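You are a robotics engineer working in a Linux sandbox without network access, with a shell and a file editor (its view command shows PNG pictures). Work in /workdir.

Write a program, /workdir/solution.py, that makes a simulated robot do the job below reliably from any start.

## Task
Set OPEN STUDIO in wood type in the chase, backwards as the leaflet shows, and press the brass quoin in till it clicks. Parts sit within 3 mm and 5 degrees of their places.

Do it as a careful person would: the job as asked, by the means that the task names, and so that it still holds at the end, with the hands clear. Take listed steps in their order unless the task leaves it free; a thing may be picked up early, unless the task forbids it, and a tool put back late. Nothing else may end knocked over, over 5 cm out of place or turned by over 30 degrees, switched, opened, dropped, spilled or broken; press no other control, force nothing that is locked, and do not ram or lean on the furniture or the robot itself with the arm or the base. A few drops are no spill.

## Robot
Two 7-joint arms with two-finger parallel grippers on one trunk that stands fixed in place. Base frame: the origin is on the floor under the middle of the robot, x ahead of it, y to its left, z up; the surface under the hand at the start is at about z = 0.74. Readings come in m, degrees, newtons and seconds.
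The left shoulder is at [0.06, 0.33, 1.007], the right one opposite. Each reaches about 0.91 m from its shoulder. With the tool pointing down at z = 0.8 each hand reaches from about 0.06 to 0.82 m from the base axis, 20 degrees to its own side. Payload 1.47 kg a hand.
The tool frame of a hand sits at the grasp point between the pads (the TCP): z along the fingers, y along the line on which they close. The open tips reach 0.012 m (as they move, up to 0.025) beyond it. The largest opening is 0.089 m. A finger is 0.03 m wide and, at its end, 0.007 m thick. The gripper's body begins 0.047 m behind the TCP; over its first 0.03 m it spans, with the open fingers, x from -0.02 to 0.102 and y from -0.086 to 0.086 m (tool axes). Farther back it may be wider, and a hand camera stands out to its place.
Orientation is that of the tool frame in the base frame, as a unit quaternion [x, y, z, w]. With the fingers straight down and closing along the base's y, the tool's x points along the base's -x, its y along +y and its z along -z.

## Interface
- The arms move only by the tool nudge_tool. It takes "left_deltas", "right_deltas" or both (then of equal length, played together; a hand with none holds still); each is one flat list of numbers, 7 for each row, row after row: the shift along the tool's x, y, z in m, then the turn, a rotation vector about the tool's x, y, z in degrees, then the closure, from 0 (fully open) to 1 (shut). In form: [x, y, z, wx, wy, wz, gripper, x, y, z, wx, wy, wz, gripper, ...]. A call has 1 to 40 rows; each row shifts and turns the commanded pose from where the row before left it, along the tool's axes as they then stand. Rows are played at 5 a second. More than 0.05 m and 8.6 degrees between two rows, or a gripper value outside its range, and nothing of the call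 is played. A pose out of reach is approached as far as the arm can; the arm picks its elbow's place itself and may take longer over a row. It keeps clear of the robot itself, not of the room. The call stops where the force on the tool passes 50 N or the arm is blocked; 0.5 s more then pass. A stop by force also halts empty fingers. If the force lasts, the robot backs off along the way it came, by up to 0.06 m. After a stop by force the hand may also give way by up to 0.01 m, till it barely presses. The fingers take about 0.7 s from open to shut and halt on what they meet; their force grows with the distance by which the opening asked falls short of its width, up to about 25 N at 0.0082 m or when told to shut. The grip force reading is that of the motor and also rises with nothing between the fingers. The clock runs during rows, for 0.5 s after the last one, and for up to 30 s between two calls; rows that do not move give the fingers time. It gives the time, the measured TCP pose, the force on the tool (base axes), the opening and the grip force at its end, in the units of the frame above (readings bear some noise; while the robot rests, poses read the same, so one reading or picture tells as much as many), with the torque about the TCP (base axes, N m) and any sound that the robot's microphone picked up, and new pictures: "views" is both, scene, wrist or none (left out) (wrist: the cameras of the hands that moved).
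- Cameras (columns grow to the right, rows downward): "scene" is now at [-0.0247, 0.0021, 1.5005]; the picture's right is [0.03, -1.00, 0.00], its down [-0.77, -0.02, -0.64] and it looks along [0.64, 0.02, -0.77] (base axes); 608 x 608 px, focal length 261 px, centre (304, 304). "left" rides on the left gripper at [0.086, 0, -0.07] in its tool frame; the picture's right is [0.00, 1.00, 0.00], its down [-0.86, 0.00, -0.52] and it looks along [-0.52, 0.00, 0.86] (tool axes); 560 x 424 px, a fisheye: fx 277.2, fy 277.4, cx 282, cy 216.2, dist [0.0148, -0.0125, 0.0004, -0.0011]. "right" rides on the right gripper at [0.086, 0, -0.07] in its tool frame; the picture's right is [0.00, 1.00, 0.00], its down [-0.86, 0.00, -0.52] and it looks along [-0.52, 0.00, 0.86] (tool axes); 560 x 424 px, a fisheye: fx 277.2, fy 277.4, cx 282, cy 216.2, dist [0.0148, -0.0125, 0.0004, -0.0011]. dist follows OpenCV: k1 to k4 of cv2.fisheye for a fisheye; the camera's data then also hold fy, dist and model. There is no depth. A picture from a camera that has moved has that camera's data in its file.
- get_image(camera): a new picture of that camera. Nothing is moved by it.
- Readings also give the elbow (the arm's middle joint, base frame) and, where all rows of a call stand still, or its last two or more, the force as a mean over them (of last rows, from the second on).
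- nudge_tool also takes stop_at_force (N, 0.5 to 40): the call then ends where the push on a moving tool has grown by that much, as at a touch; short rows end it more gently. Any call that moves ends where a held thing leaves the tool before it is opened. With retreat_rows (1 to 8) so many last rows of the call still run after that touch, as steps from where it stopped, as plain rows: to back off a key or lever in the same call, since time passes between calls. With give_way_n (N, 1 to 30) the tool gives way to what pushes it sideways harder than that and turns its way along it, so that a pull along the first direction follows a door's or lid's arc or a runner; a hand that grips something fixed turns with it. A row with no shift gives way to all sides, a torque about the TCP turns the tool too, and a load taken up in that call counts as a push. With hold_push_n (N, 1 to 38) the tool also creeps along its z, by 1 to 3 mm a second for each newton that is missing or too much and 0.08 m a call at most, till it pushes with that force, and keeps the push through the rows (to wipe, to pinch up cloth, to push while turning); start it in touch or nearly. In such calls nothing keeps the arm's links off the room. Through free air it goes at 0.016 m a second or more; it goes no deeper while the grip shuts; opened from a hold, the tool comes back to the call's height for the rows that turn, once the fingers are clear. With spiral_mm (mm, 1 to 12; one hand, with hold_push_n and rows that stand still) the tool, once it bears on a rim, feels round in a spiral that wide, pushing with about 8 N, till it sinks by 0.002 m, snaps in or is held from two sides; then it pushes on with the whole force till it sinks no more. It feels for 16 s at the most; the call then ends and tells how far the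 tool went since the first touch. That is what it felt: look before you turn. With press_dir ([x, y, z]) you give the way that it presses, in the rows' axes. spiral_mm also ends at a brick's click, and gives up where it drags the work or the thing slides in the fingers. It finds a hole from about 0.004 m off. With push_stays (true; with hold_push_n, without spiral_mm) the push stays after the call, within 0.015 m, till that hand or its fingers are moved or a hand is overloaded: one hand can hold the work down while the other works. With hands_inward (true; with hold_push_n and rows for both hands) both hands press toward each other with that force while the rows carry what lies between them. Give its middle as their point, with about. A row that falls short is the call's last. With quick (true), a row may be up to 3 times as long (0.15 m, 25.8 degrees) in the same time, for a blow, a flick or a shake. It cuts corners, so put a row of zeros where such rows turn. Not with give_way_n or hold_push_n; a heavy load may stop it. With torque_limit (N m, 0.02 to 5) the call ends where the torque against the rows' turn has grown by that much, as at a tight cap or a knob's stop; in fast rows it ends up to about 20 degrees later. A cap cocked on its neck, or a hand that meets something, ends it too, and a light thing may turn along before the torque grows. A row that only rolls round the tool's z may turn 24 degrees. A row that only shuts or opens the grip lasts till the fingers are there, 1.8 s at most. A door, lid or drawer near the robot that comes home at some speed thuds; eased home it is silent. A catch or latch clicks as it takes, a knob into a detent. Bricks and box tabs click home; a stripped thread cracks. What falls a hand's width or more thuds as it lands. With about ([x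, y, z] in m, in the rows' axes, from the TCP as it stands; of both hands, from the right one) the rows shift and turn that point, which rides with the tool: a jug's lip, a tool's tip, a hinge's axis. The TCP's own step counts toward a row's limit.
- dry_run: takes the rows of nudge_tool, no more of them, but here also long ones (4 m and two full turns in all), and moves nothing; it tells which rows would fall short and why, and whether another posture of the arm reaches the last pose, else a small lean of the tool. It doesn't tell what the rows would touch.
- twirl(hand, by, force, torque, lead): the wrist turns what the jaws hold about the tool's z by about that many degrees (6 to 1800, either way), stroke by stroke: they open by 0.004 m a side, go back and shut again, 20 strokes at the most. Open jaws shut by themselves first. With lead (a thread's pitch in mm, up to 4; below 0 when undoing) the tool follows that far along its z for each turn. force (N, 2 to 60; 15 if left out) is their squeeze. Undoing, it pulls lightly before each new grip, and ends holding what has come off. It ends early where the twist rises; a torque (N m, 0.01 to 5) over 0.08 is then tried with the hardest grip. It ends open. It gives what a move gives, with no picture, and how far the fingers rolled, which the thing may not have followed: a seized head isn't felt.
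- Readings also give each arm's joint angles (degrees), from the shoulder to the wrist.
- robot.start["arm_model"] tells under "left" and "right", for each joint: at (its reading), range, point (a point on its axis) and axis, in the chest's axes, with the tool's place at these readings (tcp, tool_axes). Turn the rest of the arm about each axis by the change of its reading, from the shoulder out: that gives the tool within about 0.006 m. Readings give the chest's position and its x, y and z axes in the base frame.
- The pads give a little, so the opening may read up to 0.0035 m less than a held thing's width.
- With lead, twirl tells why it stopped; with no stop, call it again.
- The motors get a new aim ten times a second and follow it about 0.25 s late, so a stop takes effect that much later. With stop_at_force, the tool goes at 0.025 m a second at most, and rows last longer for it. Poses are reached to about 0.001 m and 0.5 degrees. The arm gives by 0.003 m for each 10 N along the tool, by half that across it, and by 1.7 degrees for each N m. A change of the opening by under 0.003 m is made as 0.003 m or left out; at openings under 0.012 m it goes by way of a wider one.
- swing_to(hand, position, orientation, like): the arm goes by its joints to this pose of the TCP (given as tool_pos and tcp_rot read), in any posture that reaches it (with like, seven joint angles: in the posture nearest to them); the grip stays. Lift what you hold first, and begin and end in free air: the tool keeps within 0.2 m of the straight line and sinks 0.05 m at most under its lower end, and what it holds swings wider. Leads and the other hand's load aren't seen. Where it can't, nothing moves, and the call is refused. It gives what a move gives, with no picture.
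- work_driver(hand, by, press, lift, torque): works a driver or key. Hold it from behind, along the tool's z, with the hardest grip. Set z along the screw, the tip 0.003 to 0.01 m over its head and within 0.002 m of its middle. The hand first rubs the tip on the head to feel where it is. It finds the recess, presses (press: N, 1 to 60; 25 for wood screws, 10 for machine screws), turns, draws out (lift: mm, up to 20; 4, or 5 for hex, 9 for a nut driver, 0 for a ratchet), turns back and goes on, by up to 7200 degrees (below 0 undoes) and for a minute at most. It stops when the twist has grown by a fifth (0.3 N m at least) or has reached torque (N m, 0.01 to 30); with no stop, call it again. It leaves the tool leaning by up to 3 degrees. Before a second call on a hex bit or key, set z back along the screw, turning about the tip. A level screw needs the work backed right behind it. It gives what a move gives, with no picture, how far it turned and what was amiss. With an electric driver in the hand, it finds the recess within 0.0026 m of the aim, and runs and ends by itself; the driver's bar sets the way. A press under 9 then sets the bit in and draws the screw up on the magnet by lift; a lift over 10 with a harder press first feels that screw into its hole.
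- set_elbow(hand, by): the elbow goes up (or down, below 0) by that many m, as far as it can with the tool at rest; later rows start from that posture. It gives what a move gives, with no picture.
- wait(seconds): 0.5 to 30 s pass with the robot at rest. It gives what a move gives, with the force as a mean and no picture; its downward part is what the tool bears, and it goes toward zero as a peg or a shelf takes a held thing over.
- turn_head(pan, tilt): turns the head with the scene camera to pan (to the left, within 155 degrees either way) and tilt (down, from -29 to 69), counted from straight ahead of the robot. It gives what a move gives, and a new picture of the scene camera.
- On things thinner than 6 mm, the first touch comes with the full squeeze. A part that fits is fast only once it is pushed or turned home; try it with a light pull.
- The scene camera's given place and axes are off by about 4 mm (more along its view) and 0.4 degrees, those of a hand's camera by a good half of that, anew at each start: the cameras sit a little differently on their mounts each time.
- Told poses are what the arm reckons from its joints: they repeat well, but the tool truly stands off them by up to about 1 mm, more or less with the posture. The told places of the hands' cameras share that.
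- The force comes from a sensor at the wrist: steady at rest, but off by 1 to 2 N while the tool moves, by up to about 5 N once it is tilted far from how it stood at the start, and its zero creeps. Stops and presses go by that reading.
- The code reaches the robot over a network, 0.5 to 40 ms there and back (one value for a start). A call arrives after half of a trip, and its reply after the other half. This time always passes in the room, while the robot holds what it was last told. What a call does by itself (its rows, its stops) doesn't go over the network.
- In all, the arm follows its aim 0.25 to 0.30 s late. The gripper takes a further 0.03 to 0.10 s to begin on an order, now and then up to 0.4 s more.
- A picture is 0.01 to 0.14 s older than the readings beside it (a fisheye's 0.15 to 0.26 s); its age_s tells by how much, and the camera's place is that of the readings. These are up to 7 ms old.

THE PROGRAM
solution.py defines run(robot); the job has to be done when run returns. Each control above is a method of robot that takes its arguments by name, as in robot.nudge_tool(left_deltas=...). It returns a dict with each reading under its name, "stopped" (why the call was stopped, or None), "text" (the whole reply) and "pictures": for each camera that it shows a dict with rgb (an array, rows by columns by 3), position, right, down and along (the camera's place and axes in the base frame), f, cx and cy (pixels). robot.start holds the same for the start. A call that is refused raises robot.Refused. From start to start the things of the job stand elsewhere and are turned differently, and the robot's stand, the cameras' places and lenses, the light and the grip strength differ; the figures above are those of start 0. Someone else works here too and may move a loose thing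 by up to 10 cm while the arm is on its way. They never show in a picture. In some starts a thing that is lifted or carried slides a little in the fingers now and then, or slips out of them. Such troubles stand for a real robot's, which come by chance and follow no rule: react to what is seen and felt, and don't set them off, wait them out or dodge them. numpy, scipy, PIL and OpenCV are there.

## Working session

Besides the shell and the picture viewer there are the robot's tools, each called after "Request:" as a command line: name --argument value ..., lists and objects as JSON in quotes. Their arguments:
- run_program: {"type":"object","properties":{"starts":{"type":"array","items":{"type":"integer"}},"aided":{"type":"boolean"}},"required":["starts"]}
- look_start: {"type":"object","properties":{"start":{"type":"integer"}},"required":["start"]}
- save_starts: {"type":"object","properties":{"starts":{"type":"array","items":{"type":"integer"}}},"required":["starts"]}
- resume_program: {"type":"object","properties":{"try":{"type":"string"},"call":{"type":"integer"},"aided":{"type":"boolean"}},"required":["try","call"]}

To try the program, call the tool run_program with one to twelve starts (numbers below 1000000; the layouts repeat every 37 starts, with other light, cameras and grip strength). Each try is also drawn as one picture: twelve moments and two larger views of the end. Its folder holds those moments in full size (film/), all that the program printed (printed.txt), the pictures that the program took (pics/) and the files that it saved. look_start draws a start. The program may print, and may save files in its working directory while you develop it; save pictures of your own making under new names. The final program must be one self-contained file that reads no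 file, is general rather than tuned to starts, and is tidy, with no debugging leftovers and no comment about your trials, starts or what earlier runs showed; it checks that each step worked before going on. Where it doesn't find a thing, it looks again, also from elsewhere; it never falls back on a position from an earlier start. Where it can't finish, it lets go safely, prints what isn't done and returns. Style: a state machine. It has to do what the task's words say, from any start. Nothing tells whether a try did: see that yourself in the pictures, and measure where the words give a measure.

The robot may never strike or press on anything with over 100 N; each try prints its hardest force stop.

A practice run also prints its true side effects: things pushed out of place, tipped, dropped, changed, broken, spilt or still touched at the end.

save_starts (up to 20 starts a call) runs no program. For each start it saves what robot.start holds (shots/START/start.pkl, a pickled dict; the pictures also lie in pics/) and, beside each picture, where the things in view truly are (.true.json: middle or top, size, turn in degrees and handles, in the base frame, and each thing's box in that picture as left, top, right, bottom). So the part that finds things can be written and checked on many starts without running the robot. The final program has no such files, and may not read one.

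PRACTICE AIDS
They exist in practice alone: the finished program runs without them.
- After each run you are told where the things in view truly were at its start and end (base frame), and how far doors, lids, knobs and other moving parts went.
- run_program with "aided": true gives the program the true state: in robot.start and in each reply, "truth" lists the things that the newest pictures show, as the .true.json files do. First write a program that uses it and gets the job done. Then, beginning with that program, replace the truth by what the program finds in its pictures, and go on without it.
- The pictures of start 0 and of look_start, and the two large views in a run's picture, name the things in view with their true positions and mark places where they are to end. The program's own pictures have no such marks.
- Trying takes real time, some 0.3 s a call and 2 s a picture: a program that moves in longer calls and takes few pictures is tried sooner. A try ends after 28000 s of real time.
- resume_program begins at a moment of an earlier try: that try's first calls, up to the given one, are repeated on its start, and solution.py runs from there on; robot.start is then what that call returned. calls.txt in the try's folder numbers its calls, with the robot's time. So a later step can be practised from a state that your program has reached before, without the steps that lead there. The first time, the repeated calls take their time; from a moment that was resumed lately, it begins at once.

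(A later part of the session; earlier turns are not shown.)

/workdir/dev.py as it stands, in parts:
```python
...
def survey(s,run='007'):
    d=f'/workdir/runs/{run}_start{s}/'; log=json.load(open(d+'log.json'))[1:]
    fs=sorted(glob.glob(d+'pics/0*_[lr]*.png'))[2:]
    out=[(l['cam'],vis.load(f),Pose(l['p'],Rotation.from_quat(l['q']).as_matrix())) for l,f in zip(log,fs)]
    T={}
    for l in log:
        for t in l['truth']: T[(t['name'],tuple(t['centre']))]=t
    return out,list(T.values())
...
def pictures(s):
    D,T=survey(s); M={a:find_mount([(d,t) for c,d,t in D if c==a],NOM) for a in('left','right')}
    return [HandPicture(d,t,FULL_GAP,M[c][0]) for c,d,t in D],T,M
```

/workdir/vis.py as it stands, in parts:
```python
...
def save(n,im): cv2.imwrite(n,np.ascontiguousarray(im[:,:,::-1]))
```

```bash
cd /workdir && ls -la . src runs | head -100 && wc -l src/*.py *.py
```

```text
.:
total 52
drwxr-xr-x  7 agent agent 4096 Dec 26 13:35 .
drwxr-xr-x 22 root  root  4096 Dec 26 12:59 ..
-rw-r--r--  1 agent agent 1313 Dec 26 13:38 dev.py
-rw-r--r--  1 agent agent 2374 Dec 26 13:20 lib0.py
drwxr-xr-x  2 agent agent 4096 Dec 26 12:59 pics
drwxr-xr-x 19 agent agent 4096 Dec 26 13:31 runs
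drwxr-xr-x 22 agent agent 4096 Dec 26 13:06 shots
-rw-r--r--  1 agent agent  663 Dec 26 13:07 show_truth.py
-rw-r--r--  1 agent agent 4594 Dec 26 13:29 solution.py
drwxr-xr-x  2 agent agent 4096 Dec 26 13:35 src
drwxr-xr-x  3 agent agent 4096 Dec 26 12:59 start0
-rw-r--r--  1 agent agent  993 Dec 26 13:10 vis.py

runs:
total 76
drwxr-xr-x 19 agent agent 4096 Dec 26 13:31 .
drwxr-xr-x  7 agent agent 4096 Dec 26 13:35 ..
drwxr-xr-x  3 agent agent 4096 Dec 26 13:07 002_start1
drwxr-xr-x  4 agent agent 4096 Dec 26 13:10 003_start0
drwxr-xr-x  4 agent agent 4096 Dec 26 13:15 004_start0
drwxr-xr-x  4 agent agent 4096 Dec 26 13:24 005_start0
drwxr-xr-x  4 agent agent 4096 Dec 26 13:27 006_start1
drwxr-xr-x  4 agent agent 4096 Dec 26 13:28 006_start14
drwxr-xr-x  4 agent agent 4096 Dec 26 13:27 006_start5
drwxr-xr-x  4 agent agent 4096 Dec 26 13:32 007_start1
drwxr-xr-x  4 agent agent 4096 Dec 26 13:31 007_start11
drwxr-xr-x  4 agent agent 4096 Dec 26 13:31 007_start12
drwxr-xr-x  4 agent agent 4096 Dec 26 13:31 007_start14
drwxr-xr-x  4 agent agent 4096 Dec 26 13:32 007_start15
drwxr-xr-x  4 agent agent 4096 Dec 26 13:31 007_start17
drwxr-xr-x  4 agent agent 4096 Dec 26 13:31 007_start3
drwxr-xr-x  4 agent agent 4096 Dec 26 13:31 007_start5
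drwxr-xr-x  4 agent agent 4096 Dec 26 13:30 007_start8
drwxr-xr-x  4 agent agent 4096 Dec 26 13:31 007_start9

src:
total 32
drwxr-xr-x 2 agent agent 4096 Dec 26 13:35 .
drwxr-xr-x 7 agent agent 4096 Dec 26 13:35 ..
-rw-r--r-- 1 agent agent 1664 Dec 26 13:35 a_head.py
-rw-r--r-- 1 agent agent 3272 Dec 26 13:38 b_shapes.py
-rw-r--r-- 1 agent agent 5488 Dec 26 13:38 c_picture.py
-rw-r--r-- 1 agent agent 3941 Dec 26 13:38 d_fit.py
-rw-r--r-- 1 agent agent 3173 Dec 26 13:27 survey_dev.py
   61 src/a_head.py
   76 src/b_shapes.py
  103 src/c_picture.py
   84 src/d_fit.py
   53 src/survey_dev.py
   23 dev.py
   44 lib0.py
   13 show_truth.py
   80 solution.py
   19 vis.py
  556 total
```

```bash
cd /workdir && cat src/a_head.py src/b_shapes.py src/c_picture.py src/d_fit.py
```

```text
"""Set OPEN STUDIO in wood type in the chase and lock it with the quoin.

Lengths are in metres and angles in degrees unless a name says otherwise.
The chase's frame has x to the right as the compositor sees it, y toward the
head of the forme and z up; a part that is set has the same axes.
"""
import itertools

import cv2
import numpy as np
from scipy.spatial.transform import Rotation

MM = 0.001
UP = np.array([0.0, 0.0, 1.0])


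def unit(v):
    return v / (np.linalg.norm(v, axis=-1, keepdims=True) + 1e-12)


def turn(axis, degrees):
    """Rotation matrix (or a stack of them) about one axis."""
    vectors = np.multiply.outer(np.radians(degrees), unit(np.asarray(axis, float)))
    return Rotation.from_rotvec(vectors).as_matrix()


def angle_between(a, b):
    return np.degrees(np.arccos(np.clip(np.sum(unit(a) * unit(b), axis=-1), -1, 1)))


class Pose:
    """A rigid transform: place p and axes R (as columns)."""

    def __init__(self, p, R=None):
        self.p = np.array(p, float)
        self.R = np.eye(3) if R is None else np.array(R, float)

    def __matmul__(self, other):
        return Pose(self.p + self.R @ other.p, self.R @ other.R)

    def inverse(self):
        return Pose(-self.R.T @ self.p, self.R.T)

    def to_world(self, points):
        return np.asarray(points) @ self.R.T + self.p

    def to_local(self, points):
        return (np.asarray(points) - self.p) @ self.R

    def shifted(self, by):
        return Pose(self.p + by, self.R)

    @property
    def yaw(self):
        return np.degrees(np.arctan2(self.R[1, 0], self.R[0, 0]))

    @property
    def tilt(self):
        return angle_between(self.R[:, 2], UP)


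# ------------------------------------------------------------------ shapes

DARK, PALE, RED, BRASS = range(4)
CORNERS = np.array(list(itertools.product((-1, 1), repeat=3)), float)


def along(a, b, spacing, inset=0.0):
    """Evenly spread points between a and b, and their direction."""
    a, b = np.array(a, float), np.array(b, float)
    way = unit(b - a)
    a, b = a + inset * way, b - inset * way
    n = max(2, int(round(np.linalg.norm(b - a) / spacing)))
    return a + np.outer((np.arange(n) + 0.5) / n, b - a), way


class Shape:
    """Edge points to fit to pictures, and face points of known colour."""

    def __init__(self, size):
        self.half = np.array(size, float) / 2
        self.edge = np.zeros((0, 3))
        self.tangent = np.zeros((0, 3))
        self.beside = np.zeros((0, 2, 3))      # normals of the two faces at an edge
        self.to_light = np.zeros((0, 3))       # at the rim of a dark mark: the way out of it
        self.relief = 0.0

    def add_edges(self, points, tangent, normal_a, normal_b, to_light=(0, 0, 0)):
        def each(v):
            return np.broadcast_to(np.array(v, float), points.shape)
        self.edge = np.vstack([self.edge, points])
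        self.tangent = np.vstack([self.tangent, each(tangent)])
        self.beside = np.vstack([self.beside, np.stack([each(normal_a), each(normal_b)], 1)])
        self.to_light = np.vstack([self.to_light, each(to_light)])

    def add_box(self, low, high, spacing):
        middle, half = (np.array(low) + high) / 2, (np.array(high) - low) / 2
        axes = np.eye(3)
        for k, sa, sb in itertools.product(range(3), (-1, 1), (-1, 1)):
            a, b = sa * axes[(k + 1) % 3], sb * axes[(k + 2) % 3]
            ends = [middle + half * (a + b + s * axes[k]) for s in (-1, 1)]
            self.add_edges(*along(*ends, spacing, inset=1 * MM), a, b)

    def edges_from(self, eye):
        """Indices and places of the edge points that face an eye (own frame)."""
        sight = unit(eye - self.edge)
        facing = np.einsum('nkj,nj->nk', self.beside, sight).max(1) > 0.12
        points = self.edge.copy()
        # A raised glyph has dark walls: where they face the eye, it ends at their foot.
        points[np.sum(self.to_light * sight, 1) > 0, 2] -= self.relief
        return np.flatnonzero(facing), points[facing]


FINGER_WIDTH, FINGER_TIP, FINGER_BACK, PAD_LENGTH = 30 * MM, 6.5 * MM, 12 * MM, 38 * MM
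FULL_GAP = 0.0888


def tip_reach(gap):
    """How far the fingertips stand beyond the TCP; the fingers swing on links."""
    side = 0.03547 - (FULL_GAP - gap) / 2
    return np.sqrt(0.055 ** 2 - side ** 2) - 0.0297


def open_fingers_shape():
    """The outline of the open fingers as the hand's camera sees it (tool frame)."""
    shape = Shape((0.03, 0.1, 0.04))
    near, tip = (1, 0, 0), (0, 0, 1)
    for s in (-1, 1):
        for a, b, out in (((11, 44.4, 9.1), (-12, 44.4, 9.1), tip),
                          ((-13.7, 44.4, 7), (-13.7, 44.4, -20), (-1, 0, 0)),
                          ((15, 47, 9.1), (15, 50.5, 9.1), tip),
                          ((15, 51.6, 8), (15, 51.6, -5), (0, s, 0))):
            ends = np.array([a, b]) * (1, s, 1) * MM
            shape.add_edges(*along(*ends, 0.8 * MM), near, near, out)
    return shape


# ---------------------------------------------------------------- pictures

def sample(image, uv):
    """Bilinear values of an image at pixel places of any shape (..., 2)."""
    flat = uv.reshape(-1, 2).astype(np.float32)
    count = len(flat)
    flat = np.vstack([flat, np.zeros((-count % 256 or 256, 2), np.float32)]).reshape(-1, 256, 2)
    values = cv2.remap(image, flat, None, cv2.INTER_LINEAR, borderMode=cv2.BORDER_REPLICATE)
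    return values.reshape(-1, *image.shape[2:])[:count].reshape(*uv.shape[:-1], *image.shape[2:])


class Picture:
    """A picture with its camera's geometry."""

    def __init__(self, data):
        self.rgb = np.asarray(data['rgb'])
        axes = np.column_stack([data['right'], data['down'], data['along']])
        self.camera = Pose(data['position'], Rotation.from_matrix(axes).as_matrix())
        self.focal = np.array([data['f'], data.get('fy', data['f'])], float)
        self.centre = np.array([data['cx'], data['cy']], float)
        self.dist = data.get('dist')

    def bend(self, angle):
        k, a2 = self.dist, angle * angle
        return angle * (1 + a2 * (k[0] + a2 * (k[1] + a2 * (k[2] + a2 * k[3]))))

    def project(self, points):
        local = self.camera.to_local(points)
        across, depth = local[..., :2], local[..., 2:]
        if self.dist is None:
            return self.centre + self.focal * across / np.maximum(depth, 1e-3)
        radius = np.sqrt(across[..., :1] ** 2 + across[..., 1:] ** 2) + 1e-9
        angle = np.minimum(np.arctan2(radius, depth), 1.6)
        return self.centre + self.focal * across * (self.bend(angle) / radius)

    def rays(self, uv):
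        across = (np.asarray(uv, float) - self.centre) / self.focal
        radius = np.linalg.norm(across, axis=-1, keepdims=True) + 1e-9
        angle = radius.copy()
        for _ in range(3):
            angle *= radius / self.bend(angle)
        return np.concatenate([across / radius * np.sin(angle), np.cos(angle)], -1) @ self.camera.R.T

    def on_level(self, uv, z):
        rays = self.rays(uv)
        return self.camera.p + rays * (z - self.camera.p[2]) / np.minimum(rays[..., 2:], -0.05)


class HandPicture(Picture):
    """A picture of a hand's camera, whose pose in the tool's frame is mount."""

    def __init__(self, data, tool, gap, mount):
        super().__init__(data)
        self.tool = tool
        self.camera = tool @ mount
        self.smooth = cv2.GaussianBlur(self.rgb.astype(np.float32), (0, 0), 0.7)
        self.clear = self.clear_of_hand(gap)
        light = self.smooth.mean(2)
        grain = np.abs(light[:, 2:] - light[:, :-2]) / (light[:, 1:-1] + 25)
        self.grain = max(float(np.median(grain[self.clear[:, 1:-1] > 0])), 0.003)

    def clear_of_hand(self, gap):
        """Mask of the pixels that neither the hand nor the lens's rim covers."""
        clear = np.zeros(self.rgb.shape[:2], np.uint8)
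        cv2.circle(clear, tuple(int(v) for v in self.centre), int(1.04 * self.focal[0]), 1, -1)
        clear[:2] = clear[365:] = clear[:, :2] = clear[:, -2:] = 0
        y, z = gap / 2, tip_reach(gap) - 2.5 * MM
        for s in (-1, 1):
            for width, outline in (
                    (0.0155, [(y, z), (y + FINGER_TIP, z), (y + FINGER_TIP, z - 0.04), (y, z - 0.04)]),
                    (0.010, [(y, z - 0.005), (y + 0.013, z - 0.005), (y + 0.013, z - 0.04), (y, z - 0.04)]),
                    (0.015, [(y + 0.001, z - 0.037), (y + 0.016, z - 0.037), (y + 0.04, z - 0.05),
                             (y + 0.04, z - 0.07), (0.015, -0.06)])):
                corners = [(x * width, s * a, b) for x in (-1, 1) for a, b in outline]
                points = np.vstack([np.linspace(a, b, 5) for a, b in itertools.combinations(corners, 2)])
                hull = cv2.convexHull(np.round(self.project(self.tool.to_world(points))).astype(np.int32))
                cv2.fillConvexPoly(clear, hull, 0)
        return cv2.erode(clear, np.ones((5, 5), np.uint8)).astype(np.float32)

    def shows(self, uv):
        return sample(self.clear, uv) > 0.99

    def nearest_edges(self, uv, normal, polarity, reach):
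        """Offsets (px) to the likeliest edge along each normal, and how distinct that is (0 to 1)."""
        steps = np.arange(-int(2 * reach) - 3, int(2 * reach) + 4) * 0.5
        line = uv[:, None] + steps[:, None] * normal[:, None]
        aside = normal[:, None, ::-1] * (-1, 1)
        profile = sample(self.smooth, np.stack([line - aside, line, line + aside])).mean(0)
        change = profile[:, 4:] - profile[:, :-4]
        size = np.where(polarity[:, None] != 0, np.maximum(polarity[:, None] * change.mean(2), 0),
                        np.sqrt(np.mean(change ** 2 + 3 * (change - change.mean(2, keepdims=True)) ** 2, 2)))
        contrast = size / (profile[:, 2:-2].mean(2) + 25)
        floor = np.where(polarity != 0, 0.2, 0.03 + 3 * self.grain)[:, None]
        distinct = contrast ** 2 / (contrast ** 2 + floor ** 2)
        before, here, after = size[:, :-2], size[:, 1:-1], size[:, 2:]
        offsets = steps[3:-3]
        merit = (here >= before) * (here > after) * distinct[:, 1:-1] * np.exp(-(offsets / reach) ** 2)
        rows, best = np.arange(len(uv)), merit.argmax(1)
        before, here, after = before[rows, best], here[rows, best], after[rows, best]
        fine = 0.25 * (after - before) / np.maximum(2 * here - before - after, 1e-6)
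        return offsets[best] + np.clip(fine, -0.25, 0.25), (merit[rows, best] > 0) * distinct[rows, best + 1]


# ------------------------------------------------------ fitting to pictures

def hidden(points, eye, boxes):
    """Which points lie behind one of the boxes (pose, half size), seen from the eye."""
    covered = np.zeros(len(points), bool)
    for pose, half in boxes:
        start = pose.to_local(eye)
        way = pose.to_local(points) - start + 1e-12
        a, b = (-half - start) / way, (half - start) / way
        enter, leave = np.minimum(a, b).max(1), np.maximum(a, b).min(1)
        covered |= (enter < leave) & (enter < 0.985) & (leave > 0)
    return covered


def measure_edges(shape, pose, picture, reach, boxes=(), masked=True):
    """For the shape's visible edge points: index, offset (px), distinctness and Jacobian."""
    eye = picture.camera.p
    index, local = shape.edges_from(pose.to_local(eye))
    points = pose.to_world(local)
    uv = picture.project(points)
    if masked:
        keep = picture.shows(uv) & ~hidden(points, eye, boxes)
        index, points, uv = index[keep], points[keep], uv[keep]
    if len(index) < 6:
        return None
    slope = (picture.project(points[:, None] + 1e-4 * np.eye(3)) - uv[:, None]) / 1e-4
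    tangent = np.einsum('nk,nkj->nj', shape.tangent[index] @ pose.R.T, slope)
    normal = unit(tangent[:, ::-1] * (-1, 1))
    gain = np.einsum('nkj,nj->nk', slope, normal)
    polarity = np.sign(np.sum(gain * (shape.to_light[index] @ pose.R.T), 1))
    scale = picture.focal[0] / np.linalg.norm(pose.p - eye)
    offset, distinct = picture.nearest_edges(uv, normal, polarity, np.clip(reach * scale, 1.5, 14))
    return index, offset, distinct, np.hstack([gain, np.cross(points - pose.p, gain)])


FREE = (0.02, 0.02, 0.02, 25, 25, 25)
LEVEL = (0.02, 0.02, 1e-5, 0.01, 0.01, 25)


def fit(shape, pose, pictures, freedom=FREE, reaches=(4, 3, 2, 1.5, 1, 1), boxes=(), axes=np.eye(3), masked=True):
    """Pull a pose onto the pictures' edges.

    freedom tells how far it may go along and about the given axes; reaches are
    the search widths of the rounds in mm.
    """
    basis = np.kron(np.eye(2), axes) * np.concatenate([freedom[:3], np.radians(freedom[3:])])
    gone = np.zeros(6)
    for reach in reaches:
        found = [measure_edges(shape, pose, picture, reach * MM, boxes, masked) for picture in pictures]
        found = [m for m in found if m is not None]
        if not found:
            break
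        _, offset, distinct, jacobian = (np.concatenate(column) for column in zip(*found))
        jacobian = jacobian @ basis
        step = np.zeros(6)
        for spread in (2 * reach, reach, max(0.6 * reach, 0.7)):
            weight = distinct ** 2 / (1 + ((offset - jacobian @ step) / spread) ** 2) ** 2
            weighted = jacobian.T * weight
            step = np.linalg.solve(weighted @ jacobian + np.eye(6), weighted @ offset - gone)
        gone += step
        move = basis @ step
        pose = Pose(pose.p + move[:3], Rotation.from_rotvec(move[3:]).as_matrix() @ pose.R)
    return pose


def edge_support(shape, pose, pictures, boxes=(), masked=True):
    """The share of the shape's visible edges that the pictures show, and how many points tell it."""
    found = [measure_edges(shape, pose, picture, 1.2 * MM, boxes, masked) for picture in pictures]
    values = [m[2] * np.exp(-(m[1] / 1.3) ** 2) for m in found if m is not None]
    if not values:
        return 0.0, 0
    values = np.concatenate(values)
    return float(values.mean()), len(values)


def find_mount(shots, mount):
    """The camera's true pose on the hand, from the open fingers in pictures (data, tool pose)."""
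    fingers = open_fingers_shape()
    pictures = [HandPicture(data, Pose((0, 0, 0)), FULL_GAP, mount) for data, _ in shots]
    seen = fit(fingers, Pose((0, 0, 0)), pictures, (0.003, 0.003, 0.003, 0.03, 0.03, 0.03),
               (6, 5, 3, 2, 1, 1), masked=False)
    return seen.inverse() @ mount, edge_support(fingers, seen, pictures, masked=False)[0]
```

```bash
cd /workdir && cat dev.py vis.py src/survey_dev.py; cat /tmp/t.py
```

```text
import glob, json, numpy as np, cv2
for f in sorted(glob.glob('/workdir/src/[a-e]_*.py')): exec(compile(open(f).read(),f,'exec'))
import vis
STARTS=[1,5,14,8,9,11,12,15,17,3]
def survey(s,run='007'):
    d=f'/workdir/runs/{run}_start{s}/'; log=json.load(open(d+'log.json'))[1:]
    fs=sorted(glob.glob(d+'pics/0*_[lr]*.png'))[2:]
    out=[(l['cam'],vis.load(f),Pose(l['p'],Rotation.from_quat(l['q']).as_matrix())) for l,f in zip(log,fs)]
    T={}
    for l in log:
        for t in l['truth']: T[(t['name'],tuple(t['centre']))]=t
    return out,list(T.values())
def draw(im,pic,shape,pose,k=1,off=(0,0),col=(0,255,0)):
    i,P=shape.edges_from(pose.to_local(pic.camera.p))
    for u,v in (pic.project(pose.to_world(P))-off+0.5)*k-0.5: cv2.circle(im,(int(round(u)),int(round(v))),1 if k>2 else 0,col,-1)

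_a=np.radians(31.15); NOM=Pose([0.0856,0,-0.0703],np.array([[0,1,0],[-np.cos(_a),0,-np.sin(_a)],[-np.sin(_a),0,np.cos(_a)]]).T)
CH={1:(.54,.08),5:(.69,-.07),14:(.54,-.12),8:(.54,-.02),9:(.54,-.12),11:(.59,-.17),12:(.54,-.17),15:(.54,-.12),17:(.59,-.07),3:(.54,-.07)}
np.set_printoptions(precision=2,suppress=True,linewidth=170)

def pictures(s):
    D,T=survey(s); M={a:find_mount([(d,t) for c,d,t in D if c==a],NOM) for a in('left','right')}
    return [HandPicture(d,t,FULL_GAP,M[c][0]) for c,d,t in D],T,M
import numpy as np, cv2, json
def load(path):
    path=path.replace('.png','')
    c=json.load(open(path+'.json')); c={k:(np.array(v) if isinstance(v,list) else v) for k,v in c.items()}
    c['rgb']=cv2.imread(path+'.png')[:,:,::-1].copy(); return c
def project(c,P):
    d=np.asarray(P,float)-c['position']
    x,y,z=d@c['right'],d@c['down'],d@c['along']
    if 'dist' in c:
        r=np.hypot(x,y)+1e-12; t=np.arctan2(r,z); k=c['dist']; t2=t*t
        td=t*(1+t2*(k[0]+t2*(k[1]+t2*(k[2]+t2*k[3]))))
        return np.stack([c['cx']+c['f']*td*x/r,c['cy']+c['fy']*td*y/r],-1)
    return np.stack([c['cx']+c['f']*x/z,c['cy']+c['f']*y/z],-1)
def warp(c,o,eu,ev,w,h,res,interp=cv2.INTER_CUBIC):
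    u,v=np.meshgrid((np.arange(w)-w/2+.5)*res,(np.arange(h)-h/2+.5)*res)
    P=np.array(o)+u[...,None]*np.array(eu)+v[...,None]*np.array(ev)
    q=project(c,P).astype(np.float32)
    return cv2.remap(c['rgb'],q[...,0],q[...,1],interp)
def save(n,im): cv2.imwrite(n,np.ascontiguousarray(im[:,:,::-1]))
import json, numpy as np, time
from scipy.spatial.transform import Rotation as Rot
FLIP=np.diag([-1.,1,-1]); CAM=np.array([0.086,0,-0.07])
def tool_axes(yaw,lean=0,roll=0): return Rot.from_euler('ZYX',[yaw,-lean,roll],degrees=True).as_matrix()@FLIP
def angles(R):
    a=Rot.from_matrix(R@FLIP).as_euler('ZYX',degrees=True); return np.array([a[0],-a[1],a[2]])
class Arm:
    def __init__(s,robot,name):
        s.robot,s.name=robot,name; s.side=1 if name=='left' else -1; s.S=np.array([0.06,0.33*s.side,1.007]); s.closure=0; s.take(robot.start)
    def take(s,r):
        s.r=r; s.p=np.array(r[s.name+'_tool_pos']); s.R=Rot.from_quat(r[s.name+'_tcp_rot']).as_matrix(); s.J=np.array(r[s.name+'_joint angles'])
    def az(s,p): return np.degrees(np.arctan2(p[1]-s.S[1],p[0]-s.S[0]))
    def stretch(s,p,R):
        d=s.S-(p-0.247*R[:,2]); a=d@R[:,2]; return np.hypot(a,np.linalg.norm(d-a*R[:,2])-0.076)
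    def go(s,p,R,views='none',still=2):
        a0,a1=angles(s.R),angles(R)
        w=s.az(s.p)+s.side*(s.J[6]+180); a0[0]+=360*round((w-a0[0])/360)
        a1[0]=s.az(p)+s.side*((s.side*(a1[0]-s.az(p)))%360)
        n=max(1,int(np.ceil(max(np.linalg.norm(p-s.p)/0.045,np.abs(a1-a0).sum()/8))))
        ts=list(np.arange(1,n)/n)+[1-0.25/n,1]+[1]*still
        rows=[];q,Q=s.p,s.R
        for t in ts:
            q1,Q1=s.p+t*(p-s.p),tool_axes(*(a0+t*(a1-a0)))
            rows.append([*(Q.T@(q1-q)),*Rot.from_matrix(Q.T@Q1).as_rotvec(degrees=True),s.closure]); q,Q=q1,Q1
        while rows:
            part,rows=rows[:40],rows[40:]
            s.take(s.robot.nudge_tool(**{s.name+'_deltas':[float(v) for r in part for v in r]},views='none' if rows else views))
        return s.r
def run(robot):
    t0=time.time(); log=[]
    A={n:Arm(robot,n) for n in('left','right')}
    for a in A.values():
        park=np.array([0.36,0.45*a.side,1.05]); R=tool_axes(a.az(park)+a.side*40)
        a.take(robot.swing_to(hand=a.name,position=list(park),orientation=list(Rot.from_matrix(R).as_quat()),like=[a.side*-a.az(park),-30,0,130,0,70,-140]))
        print(a.J)
    r=robot.turn_head(pan=0,tilt=52)
    log.append(dict(cam='scene',truth=r['truth']))
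    ch=np.array([t for t in r['truth'] if t['name']=='iron chase'][0]['centre'])
    for a in A.values():
        a.take(r)
        for dx,dy in [(-0.14,0.40),(-0.14,0.24),(-0.14,0.08),(0.02,0.08),(0.02,0.24),(0.02,0.40)]:
            spot=np.array([ch[0]+dx+0.08,ch[1]+dy*a.side,0.75])
            for lean in range(0,45,5):
                az=a.az(spot); yaw=0 if a.side*(0-az)>25 else az+a.side*25
                R=tool_axes(yaw,lean); d=tool_axes(yaw,lean+18)[:,2]
                p=spot-0.25*d-R@CAM
                if a.stretch(p,R)<0.625: break
            r=a.go(p,R,views='wrist'); log.append(dict(cam=a.name,truth=r['truth'],p=list(a.p),q=r[a.name+'_tcp_rot']))
            p0=a.p
            if dy==0.24: a.take(robot.wait(seconds=0.5))
            print(a.name,lean,((p0-p)*1000).round(1),((a.p-p0)*1000).round(1),a.J.round())
        park=np.array([0.36,0.45*a.side,1.05]); a.go(park,tool_axes(a.az(park)+a.side*40),still=0) if a.name=='left' else None
    json.dump(log,open('log.json','w')); print(time.time()-t0)
import sys; sys.path.insert(0,'/workdir')
from vis import *
def find(c):
    res=0.004; o=np.array([0.62,0,0.762])
    im=warp(c,o,[0,-1,0],[-1,0,0],300,220,res,cv2.INTER_LINEAR).astype(np.float32)
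    f=np.log(im+8); warm=f[...,0]-f[...,2]; light=f.mean(2)
    g=warm+0.5*light
    best=(-9,)
    for yaw in range(-30,31,3):
        u,v=np.meshgrid(np.arange(-40,41)*res,np.arange(-40,41)*res); a=np.radians(yaw)
        x=-v*np.cos(a)-u*np.sin(a); y=v*np.sin(a)-u*np.cos(a)
        d=np.maximum(abs(x)-0.083,abs(y)-0.0955)
        t=((d>0)&(d<0.03)).astype(np.float32); m=(d<0.03).astype(np.float32)
        s=cv2.matchTemplate(g,t,cv2.TM_CCOEFF_NORMED,mask=m); s[~np.isfinite(s)]=0
        i,j=np.unravel_index(s.argmax(),s.shape)
        best=max(best,(s[i,j],o[0]-(i+40-109.5)*res,o[1]-(j+40-149.5)*res,yaw))
    return best,im
L=[]
for n in ['runs/006_start1/pics/003_scene','runs/006_start5/pics/003_scene','runs/006_start14/pics/003_scene']+[f'shots/{s}/pics/000_scene' for s in range(20)]:
    b,im=find(load(n)); print(n,np.round(b,3)); L.append(im)
save('/tmp/a.png',cv2.resize(np.vstack([np.hstack(L[:3]),np.hstack(L[3:6])]).astype(np.uint8),None,fx=1.5,fy=1.5))
```

```bash
cd /workdir && ls runs/007_start1/pics | head -40; python3 -c "
from dev import *
D,T=survey(1)
for t in T: print(t)
"; ls start0/pics
```

```text
000_left.json
000_left.png
000_right.json
000_right.png
000_scene.json
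000_scene.png
003_scene.json
003_scene.png
004_left.json
004_left.png
005_left.json
005_left.png
008_left.json
008_left.png
009_left.json
009_left.png
010_left.json
010_left.png
013_left.json
013_left.png
016_right.json
016_right.png
017_right.json
017_right.png
020_right.json
020_right.png
021_right.json
021_right.png
022_right.json
022_right.png
025_right.json
025_right.png
{'name': 'wooden spacer', 'centre': [0.657, 0.075, 0.761], 'size': [0.02, 0.042, 0.018], 'yaw': 95.0, 'tilt': 0, 'foot_top_z': [0.752, 0.77]}
{'name': 'letter o type', 'centre': [0.412, 0.026, 0.752], 'size': [0.031, 0.042, 0.023], 'yaw': -60.0, 'tilt': 0, 'foot_top_z': [0.74, 0.763]}
{'name': 'letter p type', 'centre': [0.427, 0.335, 0.752], 'size': [0.028, 0.042, 0.023], 'yaw': -168.0, 'tilt': 0, 'foot_top_z': [0.74, 0.763]}
{'name': 'letter e type', 'centre': [0.411, -0.129, 0.752], 'size': [0.025, 0.042, 0.023], 'yaw': 72.0, 'tilt': 0, 'foot_top_z': [0.74, 0.763]}
{'name': 'letter n type', 'centre': [0.556, 0.479, 0.764], 'size': [0.032, 0.042, 0.023], 'yaw': 130.0, 'tilt': 0, 'foot_top_z': [0.752, 0.775]}
{'name': 'wooden spacer', 'centre': [0.429, -0.301, 0.75], 'size': [0.02, 0.042, 0.018], 'yaw': 164.0, 'tilt': 90, 'foot_top_z': [0.74, 0.76]}
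{'name': 'furniture stick', 'centre': [0.672, 0.223, 0.761], 'size': [0.157, 0.014, 0.018], 'yaw': -77.0, 'tilt': 0, 'foot_top_z': [0.752, 0.77]}
{'name': 'letter s type', 'centre': [0.477, 0.451, 0.764], 'size': [0.026, 0.042, 0.023], 'yaw': -157.0, 'tilt': 0, 'foot_top_z': [0.752, 0.775]}
{'name': 'letter t type', 'centre': [0.586, -0.097, 0.764], 'size': [0.027, 0.042, 0.023], 'yaw': -125.0, 'tilt': 0, 'foot_top_z': [0.752, 0.775]}
{'name': 'letter u type', 'centre': [0.457, -0.21, 0.764], 'size': [0.029, 0.042, 0.023], 'yaw': 107.0, 'tilt': 0, 'foot_top_z': [0.752, 0.775]}
{'name': 'letter d type', 'centre': [0.704, 0.352, 0.764], 'size': [0.03, 0.042, 0.023], 'yaw': -35.0, 'tilt': 0, 'foot_top_z': [0.752, 0.775]}
{'name': 'letter i type', 'centre': [0.397, -0.051, 0.752], 'size': [0.014, 0.042, 0.023], 'yaw': -163.0, 'tilt': 0, 'foot_top_z': [0.74, 0.763]}
{'name': 'letter o type', 'centre': [0.494, 0.234, 0.764], 'size': [0.031, 0.042, 0.023], 'yaw': -166.0, 'tilt': 0, 'foot_top_z': [0.752, 0.775]}
{'name': 'furniture stick', 'centre': [0.634, -0.279, 0.761], 'size': [0.157, 0.014, 0.018], 'yaw': 111.0, 'tilt': 0, 'foot_top_z': [0.752, 0.77]}
{'name': 'spring quoin', 'centre': [0.704, -0.121, 0.763], 'size': [0.056, 0.02, 0.022], 'yaw': -139.0, 'tilt': 0, 'foot_top_z': [0.752, 0.774]}
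{'name': 'watercolour block', 'centre': [0.48, -0.45, 0.748], 'size': [0.022, 0.032, 0.016], 'yaw': -105.0, 'tilt': 0, 'foot_top_z': [0.74, 0.756]}
{'name': 'iron chase', 'centre': [0.54, 0.08, 0.759], 'size': [0.191, 0.166, 0.014], 'yaw': -90.0, 'tilt': 0, 'foot_top_z': [0.752, 0.766]}
{'name': 'type board', 'centre': [0.605, 0.08, 0.746], 'size': [0.8, 0.3, 0.012], 'yaw': -90.0, 'tilt': 0, 'foot_top_z': [0.74, 0.752]}
{'name': 'watercolour block', 'centre': [0.55, -0.45, 0.748], 'size': [0.022, 0.032, 0.016], 'yaw': -73.0, 'tilt': 0, 'foot_top_z': [0.74, 0.756]}
000_left.json
000_left.png
000_right.json
000_right.png
000_scene.json
000_scene.png
```

View /workdir/start0/pics/000_scene.png

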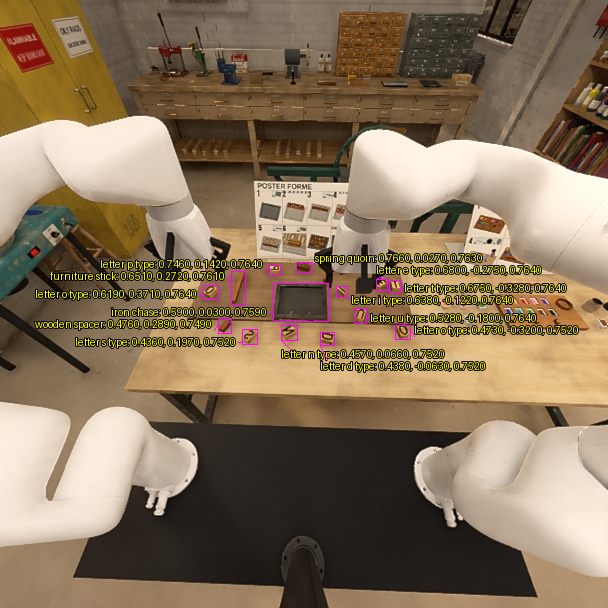

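```bash
cd /workdir && python3 -c "
from dev import *
P,T,M=pictures(1)
im=np.vstack([np.hstack([p.rgb for p in P[:3]]),np.hstack([p.rgb for p in P[3:6]]),np.hstack([p.rgb for p in P[6:9]]),np.hstack([p.rgb for p in P[9:]])])
vis.save('/tmp/a.png',im)
for p in P: print(p.camera.p, p.tool.p, p.camera.R[:,2])
"
```

```text
[0.43 0.43 0.99] [0.48 0.49 0.92] [ 0.36  0.36 -0.86]
[0.41 0.29 0.99] [0.48 0.33 0.92] [ 0.47  0.21 -0.85]
[0.41 0.16 0.99] [0.49 0.17 0.92] [ 0.51  0.03 -0.86]
[0.56 0.15 0.99] [0.65 0.17 0.92] [ 0.51  0.08 -0.85]
[0.57 0.3  0.99] [0.65 0.33 0.92] [ 0.47  0.21 -0.86]
[0.58 0.44 0.99] [0.65 0.49 0.92] [ 0.39  0.33 -0.86]
[ 0.41 -0.29  0.99] [ 0.49 -0.32  0.92] [ 0.48 -0.2  -0.86]
[ 0.4  -0.15  0.99] [ 0.49 -0.15  0.92] [ 0.52 -0.02 -0.86]
[0.4  0.   0.99] [0.49 0.01 0.92] [ 0.52 -0.   -0.85]
[0.56 0.   0.99] [0.65 0.01 0.92] [ 0.51  0.   -0.86]
[ 0.56 -0.14  0.99] [ 0.65 -0.15  0.92] [ 0.52 -0.07 -0.85]
[ 0.57 -0.29  0.99] [ 0.65 -0.32  0.92] [ 0.48 -0.2  -0.86]
```

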